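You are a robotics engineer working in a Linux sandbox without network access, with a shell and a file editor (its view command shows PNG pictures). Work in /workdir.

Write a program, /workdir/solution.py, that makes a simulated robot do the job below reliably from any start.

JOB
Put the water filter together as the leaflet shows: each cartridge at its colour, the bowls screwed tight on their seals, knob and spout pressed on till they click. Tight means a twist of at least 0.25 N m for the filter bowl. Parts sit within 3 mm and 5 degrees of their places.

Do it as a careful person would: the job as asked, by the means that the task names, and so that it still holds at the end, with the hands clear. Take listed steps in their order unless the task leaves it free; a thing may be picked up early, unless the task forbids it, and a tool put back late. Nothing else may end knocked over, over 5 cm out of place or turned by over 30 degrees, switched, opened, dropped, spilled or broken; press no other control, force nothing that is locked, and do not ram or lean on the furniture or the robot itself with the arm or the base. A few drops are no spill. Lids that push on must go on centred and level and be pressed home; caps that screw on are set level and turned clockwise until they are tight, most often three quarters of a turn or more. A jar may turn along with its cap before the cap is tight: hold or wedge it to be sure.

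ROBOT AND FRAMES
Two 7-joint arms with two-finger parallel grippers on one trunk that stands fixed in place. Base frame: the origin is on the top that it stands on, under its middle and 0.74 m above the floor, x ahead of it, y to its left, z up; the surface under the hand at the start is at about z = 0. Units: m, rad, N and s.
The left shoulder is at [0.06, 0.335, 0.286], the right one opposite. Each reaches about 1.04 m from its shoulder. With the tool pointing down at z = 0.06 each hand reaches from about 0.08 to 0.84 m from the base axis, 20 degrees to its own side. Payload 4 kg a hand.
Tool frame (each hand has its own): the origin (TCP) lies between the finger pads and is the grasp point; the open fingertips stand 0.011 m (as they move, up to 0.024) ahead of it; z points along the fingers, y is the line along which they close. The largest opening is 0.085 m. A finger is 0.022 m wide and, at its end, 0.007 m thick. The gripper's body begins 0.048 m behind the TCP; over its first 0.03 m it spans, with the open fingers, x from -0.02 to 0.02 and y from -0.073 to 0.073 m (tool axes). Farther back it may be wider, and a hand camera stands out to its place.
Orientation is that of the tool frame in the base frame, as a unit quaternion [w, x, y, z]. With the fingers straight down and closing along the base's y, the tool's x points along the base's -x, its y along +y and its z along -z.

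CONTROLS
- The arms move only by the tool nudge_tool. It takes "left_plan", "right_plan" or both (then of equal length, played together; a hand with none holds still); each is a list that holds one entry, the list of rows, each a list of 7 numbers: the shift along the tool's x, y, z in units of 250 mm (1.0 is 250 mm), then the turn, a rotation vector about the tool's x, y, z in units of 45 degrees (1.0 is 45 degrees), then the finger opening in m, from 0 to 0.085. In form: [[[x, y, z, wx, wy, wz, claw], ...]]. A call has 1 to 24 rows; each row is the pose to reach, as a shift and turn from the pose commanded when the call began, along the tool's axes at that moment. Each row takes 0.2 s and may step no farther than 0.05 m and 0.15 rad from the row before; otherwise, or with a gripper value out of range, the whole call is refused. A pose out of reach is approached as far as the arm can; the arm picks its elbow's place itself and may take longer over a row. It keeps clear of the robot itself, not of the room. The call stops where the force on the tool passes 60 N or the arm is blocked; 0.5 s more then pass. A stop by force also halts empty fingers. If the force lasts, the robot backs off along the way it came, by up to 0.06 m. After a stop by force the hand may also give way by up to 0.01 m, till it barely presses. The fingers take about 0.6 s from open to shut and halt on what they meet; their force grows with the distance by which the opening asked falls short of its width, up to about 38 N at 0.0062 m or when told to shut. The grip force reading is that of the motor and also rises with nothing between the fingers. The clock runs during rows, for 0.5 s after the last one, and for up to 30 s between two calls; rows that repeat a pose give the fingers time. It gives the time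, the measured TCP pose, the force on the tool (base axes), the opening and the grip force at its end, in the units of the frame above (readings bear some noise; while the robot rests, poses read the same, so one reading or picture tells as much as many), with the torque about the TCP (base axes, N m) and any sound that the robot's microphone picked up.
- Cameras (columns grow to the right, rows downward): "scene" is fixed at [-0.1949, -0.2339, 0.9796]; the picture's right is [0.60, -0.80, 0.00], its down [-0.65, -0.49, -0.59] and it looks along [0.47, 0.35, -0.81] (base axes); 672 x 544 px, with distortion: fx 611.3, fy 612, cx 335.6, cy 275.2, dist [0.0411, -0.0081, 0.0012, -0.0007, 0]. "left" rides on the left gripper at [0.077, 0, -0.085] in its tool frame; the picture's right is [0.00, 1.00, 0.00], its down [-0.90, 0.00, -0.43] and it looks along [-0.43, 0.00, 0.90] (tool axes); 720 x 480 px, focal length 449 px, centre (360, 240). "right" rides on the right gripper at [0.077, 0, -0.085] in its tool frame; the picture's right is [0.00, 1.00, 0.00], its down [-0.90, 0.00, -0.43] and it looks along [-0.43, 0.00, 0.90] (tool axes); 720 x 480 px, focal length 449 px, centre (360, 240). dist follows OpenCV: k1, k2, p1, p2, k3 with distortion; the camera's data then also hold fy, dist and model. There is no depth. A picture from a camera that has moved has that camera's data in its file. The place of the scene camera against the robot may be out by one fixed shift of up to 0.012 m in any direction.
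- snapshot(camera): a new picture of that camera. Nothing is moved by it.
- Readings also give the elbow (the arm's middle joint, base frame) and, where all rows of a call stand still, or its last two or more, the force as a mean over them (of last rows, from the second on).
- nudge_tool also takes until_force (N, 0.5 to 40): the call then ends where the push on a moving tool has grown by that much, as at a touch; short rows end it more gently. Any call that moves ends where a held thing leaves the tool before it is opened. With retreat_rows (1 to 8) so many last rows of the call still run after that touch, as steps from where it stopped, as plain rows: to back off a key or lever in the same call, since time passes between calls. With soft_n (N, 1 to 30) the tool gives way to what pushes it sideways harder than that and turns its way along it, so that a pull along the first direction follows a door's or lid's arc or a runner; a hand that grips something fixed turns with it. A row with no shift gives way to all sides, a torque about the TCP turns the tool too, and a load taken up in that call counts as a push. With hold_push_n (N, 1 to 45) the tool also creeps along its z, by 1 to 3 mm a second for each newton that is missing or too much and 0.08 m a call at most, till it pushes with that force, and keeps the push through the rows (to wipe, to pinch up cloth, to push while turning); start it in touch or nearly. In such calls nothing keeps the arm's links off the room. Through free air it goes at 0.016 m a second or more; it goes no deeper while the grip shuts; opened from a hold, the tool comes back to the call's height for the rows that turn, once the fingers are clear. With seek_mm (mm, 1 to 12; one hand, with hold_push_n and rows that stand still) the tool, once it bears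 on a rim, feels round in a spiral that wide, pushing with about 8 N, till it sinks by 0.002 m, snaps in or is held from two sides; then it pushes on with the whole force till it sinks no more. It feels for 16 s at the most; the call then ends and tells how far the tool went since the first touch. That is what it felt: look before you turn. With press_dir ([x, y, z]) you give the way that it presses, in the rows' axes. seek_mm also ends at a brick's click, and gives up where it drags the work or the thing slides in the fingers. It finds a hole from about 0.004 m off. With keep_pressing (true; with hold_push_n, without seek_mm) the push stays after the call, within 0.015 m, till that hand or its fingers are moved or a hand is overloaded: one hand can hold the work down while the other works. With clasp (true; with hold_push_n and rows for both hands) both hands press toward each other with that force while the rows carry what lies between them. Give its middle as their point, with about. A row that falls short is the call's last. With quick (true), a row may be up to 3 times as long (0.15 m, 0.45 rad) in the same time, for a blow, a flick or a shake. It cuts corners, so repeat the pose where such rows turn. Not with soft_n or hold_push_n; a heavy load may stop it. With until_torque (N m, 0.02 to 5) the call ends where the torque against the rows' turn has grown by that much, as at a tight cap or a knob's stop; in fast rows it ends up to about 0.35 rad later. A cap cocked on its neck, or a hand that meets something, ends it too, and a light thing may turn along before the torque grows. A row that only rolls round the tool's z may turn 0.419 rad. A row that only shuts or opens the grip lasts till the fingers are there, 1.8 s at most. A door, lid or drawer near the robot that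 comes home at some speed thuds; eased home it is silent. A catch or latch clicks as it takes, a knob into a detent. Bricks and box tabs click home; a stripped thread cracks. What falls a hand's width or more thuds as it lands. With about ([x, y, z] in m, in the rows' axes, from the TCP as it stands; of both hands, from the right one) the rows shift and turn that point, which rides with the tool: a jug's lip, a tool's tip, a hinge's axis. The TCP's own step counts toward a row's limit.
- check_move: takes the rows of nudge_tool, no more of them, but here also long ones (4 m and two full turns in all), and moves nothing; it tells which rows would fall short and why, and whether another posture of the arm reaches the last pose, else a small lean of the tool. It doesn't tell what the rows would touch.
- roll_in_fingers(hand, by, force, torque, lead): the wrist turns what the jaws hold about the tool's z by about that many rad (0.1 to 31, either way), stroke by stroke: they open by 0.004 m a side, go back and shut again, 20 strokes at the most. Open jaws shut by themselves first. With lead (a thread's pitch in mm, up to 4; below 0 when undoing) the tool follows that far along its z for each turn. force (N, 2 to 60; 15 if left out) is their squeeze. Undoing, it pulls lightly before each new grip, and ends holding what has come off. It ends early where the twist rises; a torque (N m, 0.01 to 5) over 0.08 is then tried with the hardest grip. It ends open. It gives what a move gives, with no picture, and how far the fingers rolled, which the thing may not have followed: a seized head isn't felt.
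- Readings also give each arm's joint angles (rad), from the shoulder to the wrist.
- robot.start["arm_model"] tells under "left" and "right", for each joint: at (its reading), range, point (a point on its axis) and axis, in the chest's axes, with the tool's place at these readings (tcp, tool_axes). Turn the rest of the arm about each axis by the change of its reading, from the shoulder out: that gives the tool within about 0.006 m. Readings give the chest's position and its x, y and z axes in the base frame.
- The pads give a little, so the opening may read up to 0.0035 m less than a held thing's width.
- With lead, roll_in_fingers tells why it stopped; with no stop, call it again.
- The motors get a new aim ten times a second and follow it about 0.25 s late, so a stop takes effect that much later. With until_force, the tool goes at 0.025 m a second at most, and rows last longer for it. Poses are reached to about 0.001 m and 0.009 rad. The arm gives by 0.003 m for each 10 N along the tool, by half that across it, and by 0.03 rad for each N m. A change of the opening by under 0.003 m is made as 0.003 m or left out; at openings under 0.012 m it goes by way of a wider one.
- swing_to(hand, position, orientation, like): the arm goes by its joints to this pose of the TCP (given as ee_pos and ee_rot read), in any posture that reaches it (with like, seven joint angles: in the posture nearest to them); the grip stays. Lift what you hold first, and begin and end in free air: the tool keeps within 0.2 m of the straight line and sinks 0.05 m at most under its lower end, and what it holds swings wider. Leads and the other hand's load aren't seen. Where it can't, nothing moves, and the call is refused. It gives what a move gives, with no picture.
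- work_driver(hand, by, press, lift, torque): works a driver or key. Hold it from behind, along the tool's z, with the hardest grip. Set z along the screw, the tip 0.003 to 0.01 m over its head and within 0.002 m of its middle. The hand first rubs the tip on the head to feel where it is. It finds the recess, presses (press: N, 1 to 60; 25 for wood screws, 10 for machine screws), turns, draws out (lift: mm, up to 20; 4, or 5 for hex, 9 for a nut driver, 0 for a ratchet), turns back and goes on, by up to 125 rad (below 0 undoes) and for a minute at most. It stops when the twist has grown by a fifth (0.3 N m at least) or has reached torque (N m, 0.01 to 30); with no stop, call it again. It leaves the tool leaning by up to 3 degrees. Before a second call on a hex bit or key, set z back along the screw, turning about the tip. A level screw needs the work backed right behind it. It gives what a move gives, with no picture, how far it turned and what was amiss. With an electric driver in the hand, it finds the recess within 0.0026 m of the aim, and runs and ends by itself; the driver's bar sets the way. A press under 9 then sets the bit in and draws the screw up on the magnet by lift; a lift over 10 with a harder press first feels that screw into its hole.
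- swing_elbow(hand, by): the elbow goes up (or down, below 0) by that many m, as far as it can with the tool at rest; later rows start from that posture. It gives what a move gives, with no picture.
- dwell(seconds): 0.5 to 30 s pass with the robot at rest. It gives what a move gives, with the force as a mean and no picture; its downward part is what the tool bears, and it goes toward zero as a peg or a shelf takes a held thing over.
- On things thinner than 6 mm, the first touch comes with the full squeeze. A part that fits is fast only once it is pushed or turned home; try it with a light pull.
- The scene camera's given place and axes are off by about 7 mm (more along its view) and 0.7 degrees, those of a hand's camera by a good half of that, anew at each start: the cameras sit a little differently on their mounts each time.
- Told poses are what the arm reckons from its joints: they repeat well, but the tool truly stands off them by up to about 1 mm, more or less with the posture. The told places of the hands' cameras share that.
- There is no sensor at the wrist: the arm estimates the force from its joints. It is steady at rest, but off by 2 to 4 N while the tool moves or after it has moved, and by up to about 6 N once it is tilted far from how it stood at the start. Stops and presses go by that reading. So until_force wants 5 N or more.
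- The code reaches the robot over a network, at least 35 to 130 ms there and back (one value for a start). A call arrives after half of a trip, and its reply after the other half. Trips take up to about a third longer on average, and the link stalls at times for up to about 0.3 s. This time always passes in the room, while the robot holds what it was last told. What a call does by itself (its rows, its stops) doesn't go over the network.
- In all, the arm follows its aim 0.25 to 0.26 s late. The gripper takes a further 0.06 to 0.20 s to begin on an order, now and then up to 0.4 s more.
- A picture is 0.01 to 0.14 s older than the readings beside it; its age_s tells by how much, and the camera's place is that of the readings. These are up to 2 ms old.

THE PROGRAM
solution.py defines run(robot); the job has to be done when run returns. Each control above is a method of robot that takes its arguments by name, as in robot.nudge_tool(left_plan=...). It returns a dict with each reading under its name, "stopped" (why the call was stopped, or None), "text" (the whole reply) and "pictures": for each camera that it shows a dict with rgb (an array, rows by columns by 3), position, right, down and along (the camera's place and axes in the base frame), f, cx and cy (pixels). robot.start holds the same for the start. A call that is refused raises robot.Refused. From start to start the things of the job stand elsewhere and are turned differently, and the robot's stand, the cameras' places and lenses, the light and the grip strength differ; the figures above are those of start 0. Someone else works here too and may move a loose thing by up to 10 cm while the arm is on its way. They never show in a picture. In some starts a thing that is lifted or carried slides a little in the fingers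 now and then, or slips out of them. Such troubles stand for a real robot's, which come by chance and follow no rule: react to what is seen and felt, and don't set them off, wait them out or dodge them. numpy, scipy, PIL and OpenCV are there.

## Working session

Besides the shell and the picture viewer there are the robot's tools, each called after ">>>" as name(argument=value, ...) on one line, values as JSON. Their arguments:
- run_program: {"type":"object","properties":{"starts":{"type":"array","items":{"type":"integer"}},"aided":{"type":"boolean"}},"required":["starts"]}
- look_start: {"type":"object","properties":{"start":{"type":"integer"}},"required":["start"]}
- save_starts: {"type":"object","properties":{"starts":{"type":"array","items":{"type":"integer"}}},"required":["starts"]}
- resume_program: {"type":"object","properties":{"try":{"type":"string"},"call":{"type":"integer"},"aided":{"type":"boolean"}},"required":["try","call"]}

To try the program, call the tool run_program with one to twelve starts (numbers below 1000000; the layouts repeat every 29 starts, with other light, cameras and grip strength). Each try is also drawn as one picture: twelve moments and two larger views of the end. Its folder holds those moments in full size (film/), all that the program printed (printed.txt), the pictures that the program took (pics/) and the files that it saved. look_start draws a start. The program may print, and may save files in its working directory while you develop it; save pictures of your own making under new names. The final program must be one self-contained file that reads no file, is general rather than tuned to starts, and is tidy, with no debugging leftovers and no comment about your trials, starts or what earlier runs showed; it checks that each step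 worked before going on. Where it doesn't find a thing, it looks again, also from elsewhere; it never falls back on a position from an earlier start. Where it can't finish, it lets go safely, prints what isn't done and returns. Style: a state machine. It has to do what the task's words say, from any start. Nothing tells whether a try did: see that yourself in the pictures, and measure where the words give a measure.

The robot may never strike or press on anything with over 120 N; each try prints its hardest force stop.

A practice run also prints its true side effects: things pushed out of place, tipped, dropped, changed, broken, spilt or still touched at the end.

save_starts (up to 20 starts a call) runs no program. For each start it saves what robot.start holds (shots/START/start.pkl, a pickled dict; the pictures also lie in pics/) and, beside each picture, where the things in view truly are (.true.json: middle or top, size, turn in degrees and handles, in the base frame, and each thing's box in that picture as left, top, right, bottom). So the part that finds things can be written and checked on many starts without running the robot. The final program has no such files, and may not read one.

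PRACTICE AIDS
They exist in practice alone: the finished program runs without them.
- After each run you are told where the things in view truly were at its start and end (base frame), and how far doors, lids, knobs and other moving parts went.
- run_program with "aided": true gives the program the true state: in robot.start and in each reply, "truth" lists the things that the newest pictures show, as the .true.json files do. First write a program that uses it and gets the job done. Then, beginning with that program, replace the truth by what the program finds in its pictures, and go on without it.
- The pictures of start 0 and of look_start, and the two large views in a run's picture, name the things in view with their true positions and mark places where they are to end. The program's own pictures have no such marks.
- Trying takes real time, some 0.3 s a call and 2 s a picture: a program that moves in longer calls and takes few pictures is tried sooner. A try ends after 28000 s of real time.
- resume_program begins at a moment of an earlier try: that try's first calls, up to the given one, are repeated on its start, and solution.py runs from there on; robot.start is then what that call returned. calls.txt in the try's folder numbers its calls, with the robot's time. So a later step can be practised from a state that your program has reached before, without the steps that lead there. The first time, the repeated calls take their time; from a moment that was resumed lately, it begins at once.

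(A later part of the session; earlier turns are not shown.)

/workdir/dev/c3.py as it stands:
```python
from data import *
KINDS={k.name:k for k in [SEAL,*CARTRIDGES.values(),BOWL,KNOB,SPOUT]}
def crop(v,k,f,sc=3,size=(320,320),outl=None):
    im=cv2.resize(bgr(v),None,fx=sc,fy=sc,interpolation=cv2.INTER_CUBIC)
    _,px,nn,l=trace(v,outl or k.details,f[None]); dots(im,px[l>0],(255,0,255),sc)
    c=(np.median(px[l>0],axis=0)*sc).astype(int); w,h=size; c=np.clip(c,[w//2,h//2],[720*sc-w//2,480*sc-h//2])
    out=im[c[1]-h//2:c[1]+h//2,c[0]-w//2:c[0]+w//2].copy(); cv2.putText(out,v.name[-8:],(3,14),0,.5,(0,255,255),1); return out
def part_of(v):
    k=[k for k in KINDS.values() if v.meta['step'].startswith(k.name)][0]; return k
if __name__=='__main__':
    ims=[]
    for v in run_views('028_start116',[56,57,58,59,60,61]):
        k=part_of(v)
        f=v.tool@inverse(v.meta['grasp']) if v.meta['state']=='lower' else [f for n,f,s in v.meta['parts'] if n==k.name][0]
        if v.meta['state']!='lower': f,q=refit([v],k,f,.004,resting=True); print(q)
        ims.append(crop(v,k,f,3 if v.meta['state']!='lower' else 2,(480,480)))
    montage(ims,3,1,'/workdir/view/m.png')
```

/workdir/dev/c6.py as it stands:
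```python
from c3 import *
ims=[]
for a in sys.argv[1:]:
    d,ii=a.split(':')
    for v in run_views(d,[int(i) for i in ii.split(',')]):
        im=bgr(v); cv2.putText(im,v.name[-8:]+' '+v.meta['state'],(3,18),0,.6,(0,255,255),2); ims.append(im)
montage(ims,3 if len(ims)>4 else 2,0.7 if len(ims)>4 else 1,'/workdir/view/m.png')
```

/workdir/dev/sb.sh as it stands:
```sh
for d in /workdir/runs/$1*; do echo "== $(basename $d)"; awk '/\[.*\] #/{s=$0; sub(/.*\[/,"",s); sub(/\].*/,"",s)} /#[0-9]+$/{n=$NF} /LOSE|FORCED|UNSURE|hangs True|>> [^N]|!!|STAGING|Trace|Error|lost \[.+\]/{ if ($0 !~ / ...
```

>>> run_program(starts=[447,448,449,450,451,452,453,454,455,456,457,458], aided=true)

```text
start 447: the program ran to its end; ended at 1294 s after 665 calls; force stops 0; side effects: none; picture: runs/060_start447/film.png
truly, at the start (base frame, m): rubber seal middle [0.264, 0.299, 0.023], turned -101.0 degrees; white cartridge middle [0.476, 0.371, 0.052], turned 97.0 degrees; rubber seal middle [0.248, 0.221, 0.023], turned -101.0 degrees; green cartridge middle [0.357, 0.407, 0.052], turned 12.0 degrees; rubber seal middle [0.232, 0.143, 0.023], turned -101.0 degrees; black cartridge middle [0.155, 0.408, 0.052], turned 152.0 degrees; filter bowl middle [0.298, -0.161, 0.028], turned -67.0 degrees; filter bowl middle [0.44, -0.117, 0.028], turned -92.0 degrees; filter bowl middle [0.342, -0.285, 0.028], turned 51.0 degrees; tap knob middle [0.202, -0.133, 0.013], turned -31.0 degrees; parts board middle [0.241, 0.19, 0.016], turned -101.0 degrees; leaflet middle [0.653, -0.015, 0.133], turned -91.0 degrees
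truly, at the end (base frame, m): rubber seal middle [0.394, 0.053, 0.037], turned -116.0 degrees; white cartridge middle [0.395, 0.228, 0.086], turned 69.0 degrees; rubber seal middle [0.394, 0.227, 0.037], turned -90.0 degrees; green cartridge middle [0.395, 0.139, 0.086], turned -46.0 degrees; rubber seal middle [0.394, 0.14, 0.037], turned -94.0 degrees; black cartridge middle [0.395, 0.052, 0.086], turned -33.0 degrees; filter bowl middle [0.395, 0.14, 0.093], turned 136.0 degrees; filter bowl middle [0.395, 0.228, 0.093], turned 6.0 degrees; filter bowl middle [0.395, 0.052, 0.093], turned -149.0 degrees; spout middle [0.385, -0.035, 0.111], turned -90.0 degrees; tap knob middle [0.368, -0.035, 0.055], turned 1.0 degrees
The water filter is put together.
setbacks 2

start 448: the program ran to its end; ended at 553 s after 326 calls; force stops 0; side effects: none; picture: runs/060_start448/film.png
truly, at the start (base frame, m): rubber seal middle [0.223, 0.294, 0.023], turned -89.0 degrees; white cartridge middle [0.472, 0.33, 0.052], turned 44.0 degrees; rubber seal middle [0.224, 0.214, 0.023], turned -89.0 degrees; green cartridge middle [0.493, 0.493, 0.052], turned -13.0 degrees; rubber seal middle [0.226, 0.134, 0.023], turned -89.0 degrees; black cartridge middle [0.291, 0.415, 0.052], turned 48.0 degrees; filter bowl middle [0.238, -0.195, 0.028], turned -83.0 degrees; filter bowl middle [0.503, -0.17, 0.028], turned 93.0 degrees; filter bowl middle [0.407, -0.308, 0.028], turned 59.0 degrees; spout middle [0.228, 0.029, 0.086], turned 1.0 degrees; tap knob middle [0.188, -0.081, 0.013], turned 13.0 degrees; leaflet middle [0.627, 0.164, 0.133], turned -92.0 degrees; parts board middle [0.225, 0.182, 0.016], turned -89.0 degrees
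truly, at the end (base frame, m): rubber seal middle [0.394, 0.052, 0.037], turned -103.0 degrees; white cartridge middle [0.452, 0.291, 0.018], turned 44.0 degrees; rubber seal middle [0.394, 0.228, 0.037], turned -85.0 degrees; green cartridge middle [0.493, 0.493, 0.052], turned -13.0 degrees; rubber seal middle [0.394, 0.14, 0.037], turned -89.0 degrees; black cartridge middle [0.291, 0.415, 0.052], turned 48.0 degrees; filter bowl middle [0.238, -0.195, 0.028], turned -83.0 degrees; filter bowl middle [0.503, -0.17, 0.028], turned 93.0 degrees; filter bowl middle [0.407, -0.308, 0.028], turned 59.0 degrees; spout middle [0.227, 0.029, 0.086], turned 1.0 degrees; tap knob middle [0.188, -0.081, 0.013], turned 13.0 degrees
Not done: white cartridge at the white neck, green cartridge at the green neck, black cartridge at the black neck, bowl at the white neck, bowl at the green neck, bowl at the black neck, knob, spout.
setbacks 7

start 449: the program ran to its end; ended at 1261 s after 628 calls; force stops 0; side effects: none; picture: runs/060_start449/film.png
truly, at the start (base frame, m): rubber seal middle [0.29, 0.308, 0.023], turned -111.0 degrees; white cartridge middle [0.435, 0.384, 0.052], turned 87.0 degrees; rubber seal middle [0.261, 0.234, 0.023], turned -111.0 degrees; green cartridge middle [0.417, 0.494, 0.052], turned -51.0 degrees; rubber seal middle [0.233, 0.159, 0.023], turned -111.0 degrees; black cartridge middle [0.299, 0.41, 0.052], turned 10.0 degrees; filter bowl middle [0.183, -0.127, 0.028], turned 106.0 degrees; filter bowl middle [0.408, -0.152, 0.028], turned -84.0 degrees; filter bowl middle [0.455, -0.331, 0.028], turned -115.0 degrees; spout middle [0.195, 0.062, 0.086], turned -21.0 degrees; tap knob middle [0.234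, -0.02, 0.013], turned 180.0 degrees; leaflet middle [0.602, 0.199, 0.133], turned -95.0 degrees; parts board middle [0.25, 0.204, 0.016], turned -111.0 degrees
truly, at the end (base frame, m): rubber seal middle [0.394, 0.229, 0.037], turned -115.0 degrees; white cartridge middle [0.395, 0.228, 0.086], turned 67.0 degrees; rubber seal middle [0.395, 0.14, 0.037], turned -107.0 degrees; green cartridge middle [0.395, 0.14, 0.086], turned -103.0 degrees; rubber seal middle [0.395, 0.051, 0.037], turned -118.0 degrees; black cartridge middle [0.395, 0.052, 0.086], turned 52.0 degrees; filter bowl middle [0.395, 0.14, 0.093], turned 153.0 degrees; filter bowl middle [0.395, 0.228, 0.093], turned 175.0 degrees; filter bowl middle [0.395, 0.052, 0.093], turned 130.0 degrees; spout middle [0.385, -0.035, 0.111], turned -91.0 degrees; tap knob middle [0.368, -0.035, 0.055], turned -164.0 degrees
The water filter is put together.
setbacks 2

start 450: the program ran to its end; ended at 1375 s after 661 calls; force stops 0; side effects: none; picture: runs/060_start450/film.png
truly, at the start (base frame, m): rubber seal middle [0.186, 0.337, 0.023], turned -75.0 degrees; white cartridge middle [0.406, 0.452, 0.052], turned 46.0 degrees; rubber seal middle [0.207, 0.26, 0.023], turned -75.0 degrees; green cartridge middle [0.533, 0.547, 0.052], turned -144.0 degrees; rubber seal middle [0.228, 0.182, 0.023], turned -75.0 degrees; black cartridge middle [0.212, 0.464, 0.052], turned 14.0 degrees; filter bowl middle [0.311, -0.138, 0.028], turned 150.0 degrees; filter bowl middle [0.605, -0.127, 0.028], turned -57.0 degrees; filter bowl middle [0.438, -0.266, 0.028], turned -39.0 degrees; spout middle [0.255, 0.082, 0.086], turned 15.0 degrees; tap knob middle [0.157,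 0.034, 0.013], turned -166.0 degrees; leaflet middle [0.641, 0.221, 0.133], turned -85.0 degrees; parts board middle [0.215, 0.229, 0.016], turned -75.0 degrees
truly, at the end (base frame, m): rubber seal middle [0.394, 0.152, 0.037], turned -98.0 degrees; white cartridge middle [0.396, 0.328, 0.086], turned 21.0 degrees; rubber seal middle [0.394, 0.328, 0.037], turned -86.0 degrees; green cartridge middle [0.396, 0.24, 0.086], turned -180.0 degrees; rubber seal middle [0.395, 0.24, 0.037], turned -149.0 degrees; black cartridge middle [0.396, 0.152, 0.086], turned 60.0 degrees; filter bowl middle [0.395, 0.328, 0.093], turned -156.0 degrees; filter bowl middle [0.395, 0.24, 0.093], turned 151.0 degrees; filter bowl middle [0.395, 0.152, 0.093], turned 163.0 degrees; spout middle [0.385, 0.065, 0.111], turned -90.0 degrees; tap knob middle [0.368, 0.065, 0.055], turned 164.0 degrees
The water filter is put together.
setbacks 1

start 451: the program ran to its end; ended at 1125 s after 601 calls; force stops 0; side effects: none; picture: runs/060_start451/film.png
truly, at the start (base frame, m): rubber seal middle [0.404, -0.135, 0.023], turned 1.0 degrees; white cartridge middle [0.325, 0.113, 0.052], turned -33.0 degrees; rubber seal middle [0.484, -0.133, 0.023], turned 1.0 degrees; green cartridge middle [0.253, 0.111, 0.052], turned -177.0 degrees; rubber seal middle [0.564, -0.132, 0.023], turned 1.0 degrees; black cartridge middle [0.263, -0.131, 0.052], turned 59.0 degrees; filter bowl middle [0.668, -0.269, 0.028], turned -2.0 degrees; filter bowl middle [0.781, 0.087, 0.028], turned 165.0 degrees; filter bowl middle [0.982, 0.056, 0.028], turned -58.0 degrees; spout middle [0.668, -0.13, 0.086], turned 91.0 degrees; tap knob middle [0.744, -0.143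, 0.013], turned 157.0 degrees; leaflet middle [0.523, 0.31, 0.133], turned 3.0 degrees; parts board middle [0.516, -0.133, 0.016], turned 1.0 degrees
truly, at the end (base frame, m): rubber seal middle [0.422, 0.044, 0.037], turned 2.0 degrees; white cartridge middle [0.421, 0.045, 0.086], turned -34.0 degrees; rubber seal middle [0.51, 0.044, 0.037], turned 2.0 degrees; green cartridge middle [0.51, 0.044, 0.086], turned -92.0 degrees; rubber seal middle [0.598, 0.044, 0.037], turned -1.0 degrees; black cartridge middle [0.598, 0.044, 0.086], turned 99.0 degrees; filter bowl middle [0.51, 0.045, 0.093], turned 26.0 degrees; filter bowl middle [0.598, 0.045, 0.093], turned 87.0 degrees; filter bowl middle [0.422, 0.045, 0.093], turned -120.0 degrees; spout middle [0.685, 0.035, 0.111], turned 0.0 degrees; tap knob middle [0.685, 0.018, 0.055], turned 165.0 degrees; leaflet middle [0.523, 0.31, 0.133], turned 3.0 degrees
The water filter is put together.
setbacks 3

start 452: the program ran to its end; ended at 1402 s after 658 calls; force stops 0; side effects: none; picture: runs/060_start452/film.png
truly, at the start (base frame, m): rubber seal middle [0.231, 0.233, 0.023], turned -89.0 degrees; white cartridge middle [0.284, 0.334, 0.052], turned 51.0 degrees; rubber seal middle [0.233, 0.153, 0.023], turned -89.0 degrees; green cartridge middle [0.423, 0.354, 0.052], turned 46.0 degrees; rubber seal middle [0.234, 0.073, 0.023], turned -89.0 degrees; black cartridge middle [0.13, 0.208, 0.052], turned -69.0 degrees; filter bowl middle [0.217, -0.292, 0.028], turned 117.0 degrees; filter bowl middle [0.509, -0.302, 0.028], turned 22.0 degrees; filter bowl middle [0.366, -0.389, 0.028], turned -6.0 degrees; spout middle [0.236, -0.031, 0.086], turned 1.0 degrees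; tap knob middle [0.18, -0.084, 0.013], turned 156.0 degrees; leaflet middle [0.538, 0.022, 0.133], turned -98.0 degrees; parts board middle [0.233, 0.121, 0.016], turned -89.0 degrees
truly, at the end (base frame, m): rubber seal middle [0.344, 0.002, 0.037], turned -100.0 degrees; white cartridge middle [0.345, 0.178, 0.086], turned 104.0 degrees; rubber seal middle [0.345, 0.178, 0.037], turned -121.0 degrees; green cartridge middle [0.345, 0.091, 0.086], turned 3.0 degrees; rubber seal middle [0.345, 0.089, 0.037], turned -135.0 degrees; black cartridge middle [0.344, 0.002, 0.086], turned -100.0 degrees; filter bowl middle [0.345, 0.178, 0.093], turned 175.0 degrees; filter bowl middle [0.345, 0.09, 0.093], turned -166.0 degrees; filter bowl middle [0.345, 0.002, 0.093], turned -163.0 degrees; spout middle [0.335, -0.085, 0.111], turned -90.0 degrees; tap knob middle [0.318, -0.085, 0.055], turned 178.0 degrees
The water filter is put together.
setbacks 1

start 453: the program ran to its end; ended at 1216 s after 587 calls; force stops 0; side effects: none; picture: runs/060_start453/film.png
truly, at the start (base frame, m): rubber seal middle [0.214, 0.311, 0.023], turned -97.0 degrees; white cartridge middle [0.439, 0.396, 0.052], turned 45.0 degrees; rubber seal middle [0.205, 0.232, 0.023], turned -97.0 degrees; green cartridge middle [0.228, 0.422, 0.052], turned -130.0 degrees; rubber seal middle [0.196, 0.152, 0.023], turned -97.0 degrees; black cartridge middle [0.111, 0.461, 0.052], turned 174.0 degrees; filter bowl middle [0.31, -0.119, 0.028], turned -58.0 degrees; filter bowl middle [0.439, -0.175, 0.028], turned 7.0 degrees; filter bowl middle [0.321, -0.288, 0.028], turned 128.0 degrees; spout middle [0.184, 0.049, 0.086], turned -7.0 degrees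; tap knob middle [0.094, 0.05, 0.013], turned 7.0 degrees; leaflet middle [0.612, 0.123, 0.133], turned -91.0 degrees
truly, at the end (base frame, m): rubber seal middle [0.346, 0.278, 0.037], turned -62.0 degrees; white cartridge middle [0.346, 0.278, 0.086], turned 25.0 degrees; rubber seal middle [0.345, 0.19, 0.037], turned -103.0 degrees; green cartridge middle [0.344, 0.19, 0.086], turned -98.0 degrees; rubber seal middle [0.344, 0.103, 0.037], turned -90.0 degrees; black cartridge middle [0.345, 0.103, 0.086], turned 39.0 degrees; filter bowl middle [0.345, 0.278, 0.093], turned -16.0 degrees; filter bowl middle [0.345, 0.19, 0.093], turned -153.0 degrees; filter bowl middle [0.345, 0.102, 0.093], turned -138.0 degrees; spout middle [0.377, 0.027, 0.025], turned 150.0 degrees; tap knob middle [0.318, 0.015, 0.055], turned -90.0 degrees
Not done: spout.
setbacks 6

start 454: the program ran to its end; ended at 1611 s after 786 calls; force stops 0; side effects: none; picture: runs/060_start454/film.png
truly, at the start (base frame, m): rubber seal middle [0.181, 0.126, 0.023], turned -92.0 degrees; white cartridge middle [0.294, 0.401, 0.052], turned 110.0 degrees; rubber seal middle [0.178, 0.046, 0.023], turned -92.0 degrees; green cartridge middle [0.184, 0.424, 0.052], turned -61.0 degrees; rubber seal middle [0.175, -0.034, 0.023], turned -92.0 degrees; black cartridge middle [0.03, 0.187, 0.052], turned 142.0 degrees; filter bowl middle [0.171, -0.262, 0.028], turned -88.0 degrees; filter bowl middle [0.366, -0.266, 0.028], turned 179.0 degrees; filter bowl middle [0.244, -0.391, 0.028], turned -87.0 degrees; spout middle [0.171, -0.138, 0.086], turned -2.0 degrees; tap knob middle [0.065, -0.083, 0.013], turned 139.0 degrees; leaflet middle [0.528,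 0.04, 0.133], turned -84.0 degrees
truly, at the end (base frame, m): 
The water filter is put together.
setbacks 3

start 455: the program ran to its end; ended at 1039 s after 536 calls; force stops 0; side effects: none; picture: runs/060_start455/film.png
truly, at the start (base frame, m): rubber seal middle [0.724, 0.08, 0.023], turned -177.0 degrees; white cartridge middle [0.821, -0.006, 0.052], turned 60.0 degrees; rubber seal middle [0.645, 0.076, 0.023], turned -177.0 degrees; green cartridge middle [0.881, 0.079, 0.052], turned -16.0 degrees; rubber seal middle [0.565, 0.072, 0.023], turned -177.0 degrees; black cartridge middle [0.808, 0.104, 0.052], turned -119.0 degrees; filter bowl middle [0.214, 0.129, 0.028], turned 74.0 degrees; filter bowl middle [0.296, -0.111, 0.028], turned 14.0 degrees; filter bowl middle [0.147, -0.154, 0.028], turned 15.0 degrees; spout middle [0.46, 0.066, 0.086], turned -87.0 degrees; tap knob middle [0.476, 0.18, 0.013], turned -60.0 degrees; leaflet middle [0.484, -0.302, 0.133], turned 179.0 degrees; parts board middle [0.613, 0.074, 0.016], turned -177.0 degrees
truly, at the end (base frame, m): rubber seal middle [0.502, -0.046, 0.037], turned 148.0 degrees; white cartridge middle [0.678, -0.045, 0.086], turned 16.0 degrees; rubber seal middle [0.678, -0.045, 0.037], turned 61.0 degrees; green cartridge middle [0.59, -0.044, 0.086], turned -90.0 degrees; rubber seal middle [0.59, -0.046, 0.037], turned 155.0 degrees; black cartridge middle [0.502, -0.046, 0.086], turned 152.0 degrees; filter bowl middle [0.59, -0.045, 0.093], turned 77.0 degrees; filter bowl middle [0.678, -0.045, 0.093], turned -3.0 degrees; filter bowl middle [0.502, -0.045, 0.093], turned 119.0 degrees; spout middle [0.415, -0.035, 0.111], turned -180.0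 degrees; tap knob middle [0.415, -0.018, 0.055], turned -88.0 degrees; leaflet middle [0.484, -0.302, 0.133], turned 179.0 degrees
The water filter is put together.
setbacks 1

start 456: the program ran to its end; ended at 1250 s after 575 calls; force stops 0; side effects: none; picture: runs/060_start456/film.png
truly, at the start (base frame, m): rubber seal middle [0.217, 0.276, 0.023], turned -86.0 degrees; white cartridge middle [0.484, 0.329, 0.052], turned 94.0 degrees; rubber seal middle [0.223, 0.196, 0.023], turned -86.0 degrees; green cartridge middle [0.348, 0.44, 0.052], turned 0.0 degrees; rubber seal middle [0.229, 0.116, 0.023], turned -86.0 degrees; black cartridge middle [0.223, 0.401, 0.052], turned -150.0 degrees; filter bowl middle [0.119, -0.098, 0.028], turned 147.0 degrees; filter bowl middle [0.508, -0.167, 0.028], turned 55.0 degrees; filter bowl middle [0.36, -0.239, 0.028], turned -61.0 degrees; spout middle [0.237, 0.012, 0.086], turned 4.0 degrees; tap knob middle [0.303, -0.063, 0.013], turned -167.0 degrees; leaflet middle [0.629, 0.155, 0.133], turned -93.0 degrees; parts board middle [0.226, 0.164, 0.016], turned -86.0 degrees
truly, at the end (base frame, m): rubber seal middle [0.394, 0.052, 0.037], turned -105.0 degrees; white cartridge middle [0.395, 0.228, 0.086], turned 77.0 degrees; rubber seal middle [0.394, 0.228, 0.037], turned -90.0 degrees; green cartridge middle [0.395, 0.14, 0.086], turned -63.0 degrees; rubber seal middle [0.395, 0.14, 0.037], turned -77.0 degrees; black cartridge middle [0.394, 0.052, 0.086], turned -119.0 degrees; filter bowl middle [0.395, 0.14, 0.093], turned -151.0 degrees; filter bowl middle [0.395, 0.228, 0.093], turned 157.0 degrees; filter bowl middle [0.395, 0.052, 0.093], turned 154.0 degrees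; spout middle [0.385, -0.035, 0.111], turned -90.0 degrees; tap knob middle [0.368, -0.035, 0.055], turned -153.0 degrees
The water filter is put together.
setbacks 1

start 457: the program ran to its end; ended at 1498 s after 723 calls; force stops 0; side effects: none; picture: runs/060_start457/film.png
truly, at the start (base frame, m): rubber seal middle [0.229, 0.318, 0.023], turned -80.0 degrees; white cartridge middle [0.459, 0.414, 0.052], turned -46.0 degrees; rubber seal middle [0.242, 0.239, 0.023], turned -80.0 degrees; green cartridge middle [0.258, 0.504, 0.052], turned -31.0 degrees; rubber seal middle [0.256, 0.16, 0.023], turned -80.0 degrees; black cartridge middle [0.395, 0.378, 0.052], turned 117.0 degrees; filter bowl middle [0.299, -0.283, 0.028], turned -107.0 degrees; filter bowl middle [0.411, -0.147, 0.028], turned 95.0 degrees; filter bowl middle [0.439, -0.306, 0.028], turned 8.0 degrees; spout middle [0.273, 0.057, 0.086], turned 10.0 degrees; tap knob middle [0.244, -0.132, 0.013], turned -159.0 degrees; leaflet middle [0.621, 0.114, 0.133], turned -92.0 degrees; parts board middle [0.247, 0.207, 0.016], turned -80.0 degrees
truly, at the end (base frame, m): rubber seal middle [0.394, 0.052, 0.037], turned -109.0 degrees; white cartridge middle [0.395, 0.227, 0.086], turned -70.0 degrees; rubber seal middle [0.394, 0.228, 0.037], turned -90.0 degrees; green cartridge middle [0.394, 0.14, 0.086], turned -94.0 degrees; rubber seal middle [0.394, 0.14, 0.037], turned -78.0 degrees; black cartridge middle [0.395, 0.053, 0.086], turned 71.0 degrees; filter bowl middle [0.395, 0.14, 0.093], turned 154.0 degrees; filter bowl middle [0.395, 0.228, 0.093], turned -15.0 degrees; filter bowl middle [0.395, 0.052, 0.093], turned 116.0 degrees; spout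 middle [0.207, -0.053, 0.008], turned -2.0 degrees; tap knob middle [0.368, -0.035, 0.055], turned -142.0 degrees
Not done: spout.
setbacks 4

start 458: the program ran to its end; ended at 1357 s after 647 calls; force stops 0; side effects: none; picture: runs/060_start458/film.png
truly, at the start (base frame, m): rubber seal middle [0.145, 0.199, 0.023], turned -74.0 degrees; white cartridge middle [0.275, 0.333, 0.052], turned -109.0 degrees; rubber seal middle [0.167, 0.123, 0.023], turned -74.0 degrees; green cartridge middle [0.206, 0.374, 0.052], turned -95.0 degrees; rubber seal middle [0.19, 0.046, 0.023], turned -74.0 degrees; black cartridge middle [0.295, 0.243, 0.052], turned -132.0 degrees; filter bowl middle [0.208, -0.308, 0.028], turned -85.0 degrees; filter bowl middle [0.515, -0.187, 0.028], turned 124.0 degrees; filter bowl middle [0.45, -0.328, 0.028], turned 161.0 degrees; spout middle [0.219, -0.054, 0.086], turned 16.0 degrees; tap knob middle [0.245, -0.158, 0.013], turned 142.0 degrees; leaflet middle [0.583, 0.112, 0.133], turned -97.0 degrees; parts board middle [0.176, 0.092, 0.016], turned -74.0 degrees
truly, at the end (base frame, m): rubber seal middle [0.345, 0.002, 0.037], turned -85.0 degrees; black cartridge middle [0.345, 0.002, 0.086], turned -159.0 degrees; filter bowl middle [0.345, 0.002, 0.093], turned -154.0 degrees; spout middle [0.335, -0.085, 0.111], turned -89.0 degrees; tap knob middle [0.318, -0.085, 0.055], turned 141.0 degrees
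The water filter is put together.
setbacks 2
```

```bash
cd /workdir; sh dev/sb.sh 060 | cut -c1-190
```

```text
== 060_start447
 534.3    measure 2 0.72 UNSURE  {bowl at the white neck #55}
 540.3    measure 3 0.69 UNSURE  {bowl at the white neck #55}
 547.4    measure 4 0.72 UNSURE  {bowl at the white neck #55}
 752.2 >> Setback in pick: the part slipped out of the left hand.  {bowl at the green neck #65}
 752.2    LOSE bowl err [1.4, 0.9, 0.5] tilt 90/90 yawerr -0  {bowl at the green neck #65}
 778.0    right hold [0.0, 0.0, 30.0] tilt -130 STAGING [462.0, -153.0, 28.0] cpu 0.5  {bowl at the green neck #70}
1178.5    FORCED SLIP at [215.0, 58.0, 189.0]  {spout #87}
1178.5 >> Setback in bring: forced.  {spout #87}
1178.5    LOSE spout err [-2.3, -11.9, -34.0] tilt 2/7 yawerr 1  {spout #87}
== 060_start448
  52.9    lost ['black cartridge']  { #3}
 479.0 >> Setback in bring: the part slipped out of the left hand.  {white cartridge at the white neck #44}
 479.0    LOSE white cartridge err [-0.2, 1.4, -0.0] tilt 0/0  {white cartridge at the white neck #44}
 496.3 >> Setback in plan: no hand can bring the white cartridge to its place.  {white cartridge at the white neck #48}
 503.1 >> Setback in plan: no hand can bring the white cartridge to its place.  {white cartridge at the white neck #50}
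 510.8 >> Setback in plan: no hand can bring the white cartridge to its place.  {white cartridge at the white neck #52}
 522.2 >> Setback in plan: no hand can bring the white cartridge to its place.  {white cartridge at the white neck #54}
 538.5 >> Setback in plan: no hand can bring the white cartridge to its place.  {white cartridge at the white neck #56}
 545.4 >> Setback in plan: no hand can bring the white cartridge to its place.  {white cartridge at the white neck #58}
== 060_start449
1023.1    FORCED SLIP at [406.0, -34.0, 211.0]  {spout #75}
1023.1 >> Setback in lower: forced.  {spout #75}
1023.1    LOSE spout err [-3.8, -10.4, -34.0] tilt 2/6 yawerr 0  {spout #75}
1095.8   !! thud None   {spout #82}
1108.5    LOSE spout err [50.7, 117.6, 104.4] tilt 0/93 yawerr 128  {spout #82}
1108.5 >> Setback in examine: the pictures of the spout don't agree.  {spout #82}
== 060_start450
 736.0    measure 2 0.72 UNSURE  {bowl at the green neck #62}
 739.9    measure 3 0.71 UNSURE  {bowl at the green neck #62}
 744.7    measure 4 0.70 UNSURE  {bowl at the green neck #62}
1174.3    FORCED SLIP at [253.0, 95.0, 189.0]  {spout #79}
1174.3 >> Setback in bring: forced.  {spout #79}
1174.3    LOSE spout err [3.4, -10.7, -34.0] tilt 2/7 yawerr 2  {spout #79}
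1207.7    left hold [-0.0, -22.0, 67.0] tilt -45 STAGING [328.0, -60.0, 9.0] cpu 0.8  {spout #86}
== 060_start451
  50.8    lost ['bowl', 'bowl']  { #3}
 404.7    left hold [12.0, 0.0, 71.0] tilt 85 STAGING [850.0, 165.0, -1.0] cpu 0.5  {bowl at the black neck #61}
 741.5    measure 2 0.71 UNSURE  {bowl at the white neck #71}
 746.8    measure 3 0.70 UNSURE  {bowl at the white neck #71}
 752.4    measure 4 0.72 UNSURE  {bowl at the white neck #71}
 752.4 >> Setback in plan: no hand can bring the bowl to its place.  {bowl at the white neck #75}
 762.7 >> Setback in plan: no hand can bring the bowl to its place.  {bowl at the white neck #77}
1001.8    FORCED SLIP at [660.0, -83.0, 193.0]  {spout #90}
1001.8 >> Setback in bring: forced.  {spout #90}
1001.8    LOSE spout err [6.4, 0.0, -35.0] tilt 2/6 yawerr 0  {spout #90}
== 060_start452
 591.3    measure 2 0.80 UNSURE  {bowl at the white neck #55}
 594.8    measure 3 0.80 UNSURE  {bowl at the white neck #55}
1167.7   !! thud None   {spout #78}
1167.7    FORCED SLIP at [296.0, -41.0, 291.0]  {spout #78}
1167.7 >> Setback in bring: forced.  {spout #78}
1167.7    LOSE spout err [0.9, -10.1, -33.0] tilt 2/6 yawerr 1  {spout #78}
1182.1    left hold [0.0, -22.0, 121.0] tilt -35 STAGING [317.0, -250.0, 10.0] cpu 0.7  {spout #82}
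== 060_start453
1038.0    FORCED SLIP at [186.0, 66.0, 188.0]  {spout #73}
1038.0 >> Setback in bring: forced.  {spout #73}
1038.0    LOSE spout err [-0.0, -5.5, -16.0] tilt 2/2 yawerr 1  {spout #73}
1132.2    LOSE spout err [-31.0, 11.6, 86.9] tilt 0/90 yawerr 62  {spout #82}
1132.2 >> Setback in examine: the pictures of the spout don't agree.  {spout #82}
1154.4 >> Setback in plan: no hand can bring the spout to its place.  {spout #90}
1165.9 >> Setback in plan: no hand can bring the spout to its place.  {spout #92}
1188.1 >> Setback in plan: no hand can bring the spout to its place.  {spout #94}
1202.1 >> Setback in plan: no hand can bring the spout to its place.  {spout #96}
== 060_start454
 602.6 >> Setback in bring: the part slipped out of the right hand.  {black cartridge at the black neck #52}
 602.6    LOSE black cartridge err [1.0, 0.3, 0.0] tilt 0/0  {black cartridge at the black neck #52}
 620.7    right hold [8.0, 0.0, 70.0] tilt 90 STAGING [214.0, 442.0, 21.0] cpu 0.8  {black cartridge at the black neck #56}
 675.9    right hold [8.0, 0.0, 70.0] tilt 90 STAGING [336.0, 389.0, -1.0] cpu 0.9  {black cartridge at the black neck #60}
 964.9    left hold [0.0, 0.0, 60.0] tilt -90 STAGING [187.0, -297.0, 28.0] cpu 1.5  {bowl at the green neck #73}
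1146.5    right hold [12.0, 0.0, 71.0] tilt 85 STAGING [254.0, -290.0, -1.0] cpu 1.0  {bowl at the black neck #81}
1341.7 >> Setback in pick: the right arm finds no way to a resting place.  {knob #89}
1447.4    FORCED SLIP at [299.0, -83.0, 220.0]  {spout #98}
1447.4 >> Setback in bring: forced.  {spout #98}
1447.4    LOSE spout at [165.0, -135.0, 86.0] tilt 2  {spout #98}
== 060_start455
 914.9    FORCED SLIP at [414.0, -56.0, 208.0]  {spout #75}
 914.9 >> Setback in lower: forced.  {spout #75}
 914.9    LOSE spout err [-12.4, -1.8, -33.0] tilt 2/7 yawerr 2  {spout #75}
== 060_start456
  54.1    lost ['bowl']  { #3}
1160.5    FORCED SLIP at [237.0, 31.0, 189.0]  {spout #75}
1160.5 >> Setback in bring: forced.  {spout #75}
1160.5    LOSE spout err [1.0, -12.3, -33.0] tilt 2/6 yawerr 1  {spout #75}
== 060_start457
  51.5    lost ['white cartridge']  { #3}
1075.0 >> Setback in pick: the knob is not where it was.  {knob #70}
1079.7    LOSE knob err [-46.8, -31.7, -0.9] tilt 1/0  {knob #71}
1157.8   !! thud None   {spout #81}
1157.8    FORCED SLIP at [303.0, 49.0, 340.0]  {spout #81}
1157.8 >> Setback in bring: forced.  {spout #81}
1157.8    LOSE spout err [1.9, -10.7, -34.0] tilt 2/7 yawerr -1  {spout #81}
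1185.4    left hold [61.0, -22.0, 121.0] tilt 137 STAGING [286.0, -79.0, 11.0] cpu 0.8  {spout #85}
1315.8    LOSE spout err [47.9, 1.8, 86.3] tilt 0/95 yawerr 2  {spout #93}
1315.8 >> Setback in examine: the pictures of the spout don't agree.  {spout #93}
1358.9    left hold [73.0, 0.0, 120.0] tilt 92 STAGING [137.0, -152.0, 11.0] cpu 5.3  {spout #103}
1386.2 >> Setback in pick: the fingers closed to 0.000 m, which is not the spout.  {spout #103}
1406.6    LOSE spout err [34.7, -16.3, 39.2] tilt 86/95 yawerr 51  {spout #104}
1453.5    left hold [0.0, -22.0, 121.0] tilt -35 STAGING [286.0, -79.0, 11.0] cpu 0.9  {spout #112}
== 060_start458
 724.4    left hold [0.0, 0.0, 60.0] tilt -90 STAGING [198.0, -243.0, 28.0] cpu 0.8  {bowl at the green neck #61}
 800.7 >> Setback in pick: the bowl is not where it was.  {bowl at the green neck #65}
 805.9    LOSE bowl err [45.0, 56.1, -0.7] tilt 90/91 yawerr 44  {bowl at the green neck #66}
 838.3    measure 2 0.79 UNSURE  {bowl at the green neck #67}
 844.8    measure 3 0.75 UNSURE  {bowl at the green neck #67}
 851.9    measure 4 0.77 UNSURE  {bowl at the green neck #67}
1227.7    FORCED SLIP at [282.0, -50.0, 218.0]  {spout #86}
1227.7 >> Setback in bring: forced.  {spout #86}
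1227.7    LOSE spout err [1.4, -7.9, -34.0] tilt 2/6 yawerr -1  {spout #86}
```

```bash
cd /workdir; grep -n -A75 "examine \[white cart" runs/060_start448/log.txt | head -90 | cut -c1-160
```

```text
109: 457.9 examine [white cartridge at the white neck] #41
110- 464.3    measure 2 0.87 
111- 464.3    err [-0.2, 0.6, 0.0] tilt 0/0
112- 464.3 plan  #43
113- 464.3    left hold [0.0, 0.0, 90.0] tilt -0 on head cpu 0.6
114- 464.3 pick  #43
115- 469.2    offset [0.1, 0.9, 0.0] err [-0.2, 1.4, -0.0] tilt 0/0
116- 475.7    feel short 0.6 z 89.8
117- 478.1    width 0.0317 2.1
118- 478.1 bring  #44
119- 479.0 >> Setback in bring: the part slipped out of the left hand.
120- 479.0    LOSE white cartridge err [-0.2, 1.4, -0.0] tilt 0/0
121- 479.0 recover  #44
122- 482.0 search  #44
123- 487.5    lost []
124: 487.5 examine [white cartridge at the white neck] #46
125- 496.3    measure 2 0.84 
126- 496.3    err [-0.2, 1.7, 0.0] tilt 90/90
127- 496.3 plan  #48
128- 496.3 >> Setback in plan: no hand can bring the white cartridge to its place.
129- 496.3 recover  #48
130: 498.2 examine [white cartridge at the white neck] #48
131- 503.1    measure 2 0.85 
132- 503.1    err [-0.2, 1.6, 0.0] tilt 90/90
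133- 503.1 plan  #50
134- 503.1 >> Setback in plan: no hand can bring the white cartridge to its place.
135- 503.1 recover  #50
136: 505.3 examine [white cartridge at the white neck] #50
137- 510.8    measure 2 0.76 
138- 510.8    err [0.1, 1.2, 0.0] tilt 90/90
139- 510.8 plan  #52
140- 510.8 >> Setback in plan: no hand can bring the white cartridge to its place.
141- 510.8 recover  #52
142: 513.0 examine [white cartridge at the white neck] #52
143- 522.2    swing 
144- 522.2    measure 2 0.85 
145- 522.2    err [-0.4, 1.1, 0.0] tilt 90/90
146- 522.2 plan  #54
147- 522.2 >> Setback in plan: no hand can bring the white cartridge to its place.
148- 522.2 recover  #54
149: 525.0 examine [white cartridge at the white neck] #54
150- 538.5    swing 
151- 538.5    measure 2 0.80 
152- 538.5    err [0.2, 1.0, 0.0] tilt 90/90
153- 538.5 plan  #56
154- 538.5 >> Setback in plan: no hand can bring the white cartridge to its place.
155- 538.5 recover  #56
156: 540.9 examine [white cartridge at the white neck] #56
157- 545.4    measure 2 0.79 
158- 545.4    err [0.0, 1.2, 0.0] tilt 90/90
159- 545.4 plan  #58
160- 545.4 >> Setback in plan: no hand can bring the white cartridge to its place.
161- 545.4 recover  #58
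162- 548.4 finish  #58
163- 552.6 >> Not done: white cartridge at the white neck, green cartridge at the green neck, black cartridge at the black neck, bowl at the white neck, bowl at
```

```bash
cd /workdir/dev; python c6.py 060_start448:46,47 060_start453:88,89 060_start457:91,92,101,102,103
```

```text
(no output)
```

View /workdir/view/m.png

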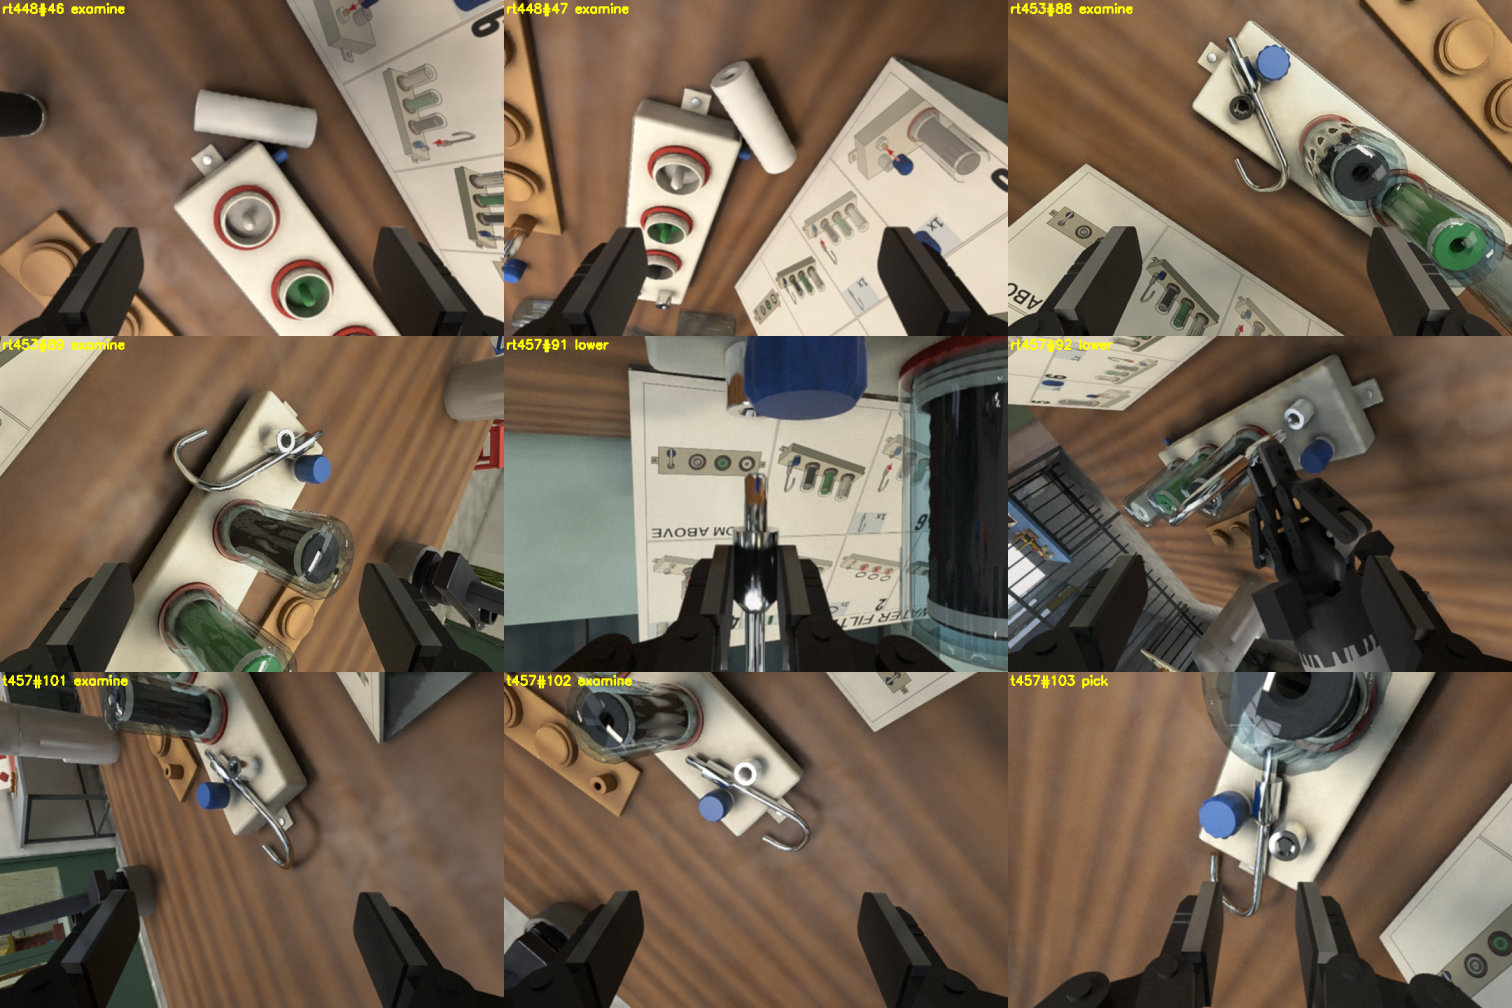

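```bash
cd /workdir; for n in 449 453 457; do echo == $n; sed -n '/FORCED/,$p' runs/060_start$n/log.txt | grep -v "swing\|recover" | cut -c1-150; done
```

```text
== 449
1023.1    FORCED SLIP at [406.0, -34.0, 211.0]
1023.1 >> Setback in lower: forced.
1023.1    LOSE spout err [-3.8, -10.4, -34.0] tilt 2/6 yawerr 0
1023.9 search  #75
1028.3    lost []
1028.3 examine [spout] #77
1037.6    measure 2 0.63 
1037.6    err [0.8, -1.0, -1.2] tilt 93/93 yawerr -179
1037.6 plan  #79
1037.6    right hold [0.0, 20.0, 85.0] tilt 45 on head cpu 0.4
1037.6 pick  #79
1040.2    offset [-0.4, 0.6, -0.0] err [0.4, -0.4, -1.2] tilt 93/93 yawerr -179
1045.8    feel short 0.9 z 25.9
1048.4    width 0.008 38.1
1048.4 bring  #80
1052.7 lower  #80
1062.0    hand ['l'] expected err [-1.3, 0.4, -1.0] tilt 0/1 yawerr -2 fitted err [0.1, -2.0, -1.7] tilt 7/1 yawerr -2
1067.1    feel short 29.4 z 137.7
1076.4   push 10 z 116.7 [-1.2, 0.9, -0.7]  stopped in row 5 (right hand): it sank and bears again, or is held from two sides; the commanded pose is n
1078.5 examine [spout] #82
1095.8   !! thud None 
1095.8    measure 2 0.27 
1098.2    measure 3 0.18 
1108.5    measure 4 0.22 
1108.5    LOSE spout err [50.7, 117.6, 104.4] tilt 0/93 yawerr 128
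1108.5 >> Setback in examine: the pictures of the spout don't agree.
1110.0 search  #86
1116.1    lost []
1116.1 examine [spout] #88
1123.8    measure 2 0.67 
1123.8    err [-1.0, 0.4, -1.2] tilt 93/93 yawerr 180
1123.8 plan  #90
1123.8    right hold [0.0, -18.0, 51.0] tilt 0 on head cpu 0.3
1123.8 pick  #90
1130.5    offset [-0.2, -0.2, -0.0] err [-1.2, 0.3, -1.2] tilt 93/93 yawerr 180
1135.2    feel short 0.6 z 25.7
1137.5    width 0.0173 37.8
1137.5 bring  #91
1149.2 lower  #91
1153.5    hand ['l'] expected err [0.3, 1.4, -1.2] tilt 0/0 yawerr -1 fitted err [-13.6, 15.1, -20.9] tilt 0/0 yawerr -1
1157.4    feel short 0.4 z 95.3
1159.8    hand ['l'] expected err [-0.1, 1.2, -1.3] tilt 0/0 yawerr 0 fitted err [-0.1, 1.2, -1.3] tilt 0/0 yawerr 0
1163.6    feel short 10.5 z 86.4
1165.9 examine [spout] #95
1178.0    measure 2 0.81 
1178.0    err [1.5, 0.3, 1.4] tilt 0/2 yawerr -2
1178.0 plan  #97
1178.0    left hold [8.0, 0.0, 128.0] tilt -15 on head cpu 0.3
1178.0 pick  #97
1201.6    feel short 0.9 z 164.4
1204.1    width 0.0077 37.9
1204.1 bring  #98
1208.3 lower  #98
1223.7    hand ['r'] expected err [-1.9, 2.3, 0.8] tilt 0/2 yawerr -2 fitted err [-3.1, 1.7, 1.1] tilt 1/2 yawerr -2
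1227.5    feel short 12.5 z 164.8
1229.0   push 12 z 164.7 [-3.6, 1.2, 11.7]  
1230.5   push 18 z 164.7 [-3.8, 1.1, 16.5]  
1232.1   push 24 z 163.5 [-7.4, 3.7, 22.8] snap 
1235.4 check  #100
1252.5    sits share 0.79 moved 0.8 3.8 home err [0.2, 0.0, 0.1] tilt 0/0 yawerr 1
1252.5 finish  #101
1261.1 >> The water filter is put together.
== 453
1038.0    FORCED SLIP at [186.0, 66.0, 188.0]
1038.0 >> Setback in bring: forced.
1038.0    LOSE spout err [-0.0, -5.5, -16.0] tilt 2/2 yawerr 1
1039.8 search  #75
1044.4    lost []
1044.4 examine [spout] #77
1051.3    measure 2 0.70 
1051.3    err [-0.9, -1.2, -2.7] tilt 96/97 yawerr -178
1051.3 plan  #79
1051.3    left hold [0.0, 20.0, 85.0] tilt 45 on head cpu 0.3
1051.3 pick  #79
1072.4    offset [1.9, 2.0, 0.0] err [1.1, 0.8, -2.7] tilt 96/97 yawerr -178
1078.3    feel short 0.6 z 31.2
1081.0    width 0.008 38.8
1081.0 bring  #80
1095.7 lower  #80
1102.6    hand ['r'] expected err [2.9, 3.3, -1.7] tilt 0/1 yawerr -8 fitted err [26.8, 20.5, 4.3] tilt 10/1 yawerr -8
1107.0    feel short 8.2 z 120.2
1109.6 examine [spout] #82
1122.6    measure 2 0.24 
1125.2    measure 3 0.17 
1132.2    measure 4 0.16 
1132.2    LOSE spout err [-31.0, 11.6, 86.9] tilt 0/90 yawerr 62
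1132.2 >> Setback in examine: the pictures of the spout don't agree.
1133.9 search  #86
1140.6    lost []
1140.6 examine [spout] #88
1154.4    measure 2 0.67 
1154.4    err [-44.3, 20.2, 7.2] tilt 96/90 yawerr 90
1154.4 plan  #90
1154.4 >> Setback in plan: no hand can bring the spout to its place.
1160.9 examine [spout] #90
1165.9    measure 2 0.68 
1165.9    err [-49.3, 18.2, 6.8] tilt 95/90 yawerr 92
1165.9 plan  #92
1165.9 >> Setback in plan: no hand can bring the spout to its place.
1171.2 examine [spout] #92
1188.1    measure 2 0.65 
1188.1    err [-45.4, 20.7, 5.3] tilt 89/90 yawerr 90
1188.1 plan  #94
1188.1 >> Setback in plan: no hand can bring the spout to its place.
1193.4 examine [spout] #94
1202.1    measure 2 0.78 
1202.1    err [-39.9, 24.1, 13.8] tilt 91/90 yawerr 91
1202.1 plan  #96
1202.1 >> Setback in plan: no hand can bring the spout to its place.
1207.3 finish  #96
1216.2 >> Not done: spout.
== 457
1157.8    FORCED SLIP at [303.0, 49.0, 340.0]
1157.8 >> Setback in bring: forced.
1157.8    LOSE spout err [1.9, -10.7, -34.0] tilt 2/7 yawerr -1
1158.6 search  #81
1177.6    lost []
1177.6 examine [spout] #83
1185.4    measure 2 0.68 
1185.4    err [1.1, 0.8, -1.2] tilt 93/93 yawerr 180
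1185.4 plan  #85
1185.4    left hold [61.0, -22.0, 121.0] tilt 137 STAGING [286.0, -79.0, 11.0] cpu 0.8
1185.4 pick  #85
1193.3    offset [-0.2, 1.6, 0.0] err [0.9, 2.4, -1.2] tilt 93/93 yawerr 180
1199.0    feel short 1.2 z 25.5
1201.6    width 0.0084 39.0
1201.6 bring  #86
1204.8 lower  #86
1209.6    hand ['r'] expected err [4.1, 2.3, -0.5] tilt 92/92 yawerr -176 fitted err [4.1, 2.3, -0.5] tilt 92/92 yawerr -176
1215.2    feel short 11.3 z 24.7
1217.4 examine [spout] #88
1233.8    measure 2 0.65 
1233.8    err [0.2, -0.2, -0.2] tilt 93/93 yawerr 180
1233.8 plan  #90
1233.8    left hold [-0.0, -19.0, 45.0] tilt -0 on head cpu 0.3
1233.8 pick  #90
1246.5    offset [0.2, 1.2, -0.0] err [0.5, 1.0, -0.2] tilt 93/93 yawerr 180
1251.4    feel short 1.0 z 28.1
1253.8    width 0.017 38.9
1253.8 bring  #91
1259.7 lower  #91
1264.0    hand ['r'] expected err [-2.3, -1.6, -0.3] tilt 0/4 yawerr -1 fitted err [7.5, 0.9, -1.3] tilt 1/4 yawerr -1
1269.0    feel short 31.2 z 101.2
1274.0   push 10 z 80.3 [-1.3, 3.3, 1.1]  stopped in row 5 (left hand): it sank and bears again, or is held from two sides; the commanded pose is now 
1276.5 examine [spout] #93
1296.9    measure 2 0.18 
1310.3    measure 3 0.18 
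1315.8    measure 4 0.15 
1315.8    LOSE spout err [47.9, 1.8, 86.3] tilt 0/95 yawerr 2
1315.8 >> Setback in examine: the pictures of the spout don't agree.
1317.4 search  #97
1322.5    lost []
1322.5 examine [spout] #99
1344.0    measure 2 0.54 
1355.7    measure 3 0.51 
1358.9    measure 4 0.51 
1358.9    err [35.8, -6.4, 35.7] tilt 88/95 yawerr 79
1358.9 plan  #103
1358.9    left hold [73.0, 0.0, 120.0] tilt 92 STAGING [137.0, -152.0, 11.0] cpu 5.3
1358.9 pick  #103
1379.2    offset [-0.0, 2.1, 0.0] err [35.8, -4.3, 35.7] tilt 88/95 yawerr 79
1385.0    feel short 0.6 z 105.8
1386.2 >> Setback in pick: the fingers closed to 0.000 m, which is not the spout.
1388.8 examine [spout] #104
1395.7    measure 2 0.53 
1402.0    measure 3 0.51 
1406.6    LOSE spout err [34.7, -16.3, 39.2] tilt 86/95 yawerr 51
1406.6 search  #108
1430.3    lost []
1430.3 examine [spout] #110
1453.5    measure 2 0.63 
1453.5    err [0.7, 1.1, -2.1] tilt 97/95 yawerr -103
1453.5 plan  #112
1453.5    left hold [0.0, -22.0, 121.0] tilt -35 STAGING [286.0, -79.0, 11.0] cpu 0.9
1453.5 pick  #112
1457.2    offset [0.7, 3.1, -0.0] err [1.5, 4.1, -2.1] tilt 97/95 yawerr -103
1462.1    feel short 0.3 z 49.9
1464.4    width 0.0099 38.4
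1464.4 bring  #113
1468.5 lower  #113
1472.6    hand ['r'] expected err [2.4, 2.6, -3.0] tilt 93/91 yawerr -107 fitted err [3.4, 2.4, -2.3] tilt 90/91 yawerr -107
1478.9    feel short 14.2 z 25.2
1481.1 finish  #115
1497.6 >> Not done: spout.
```

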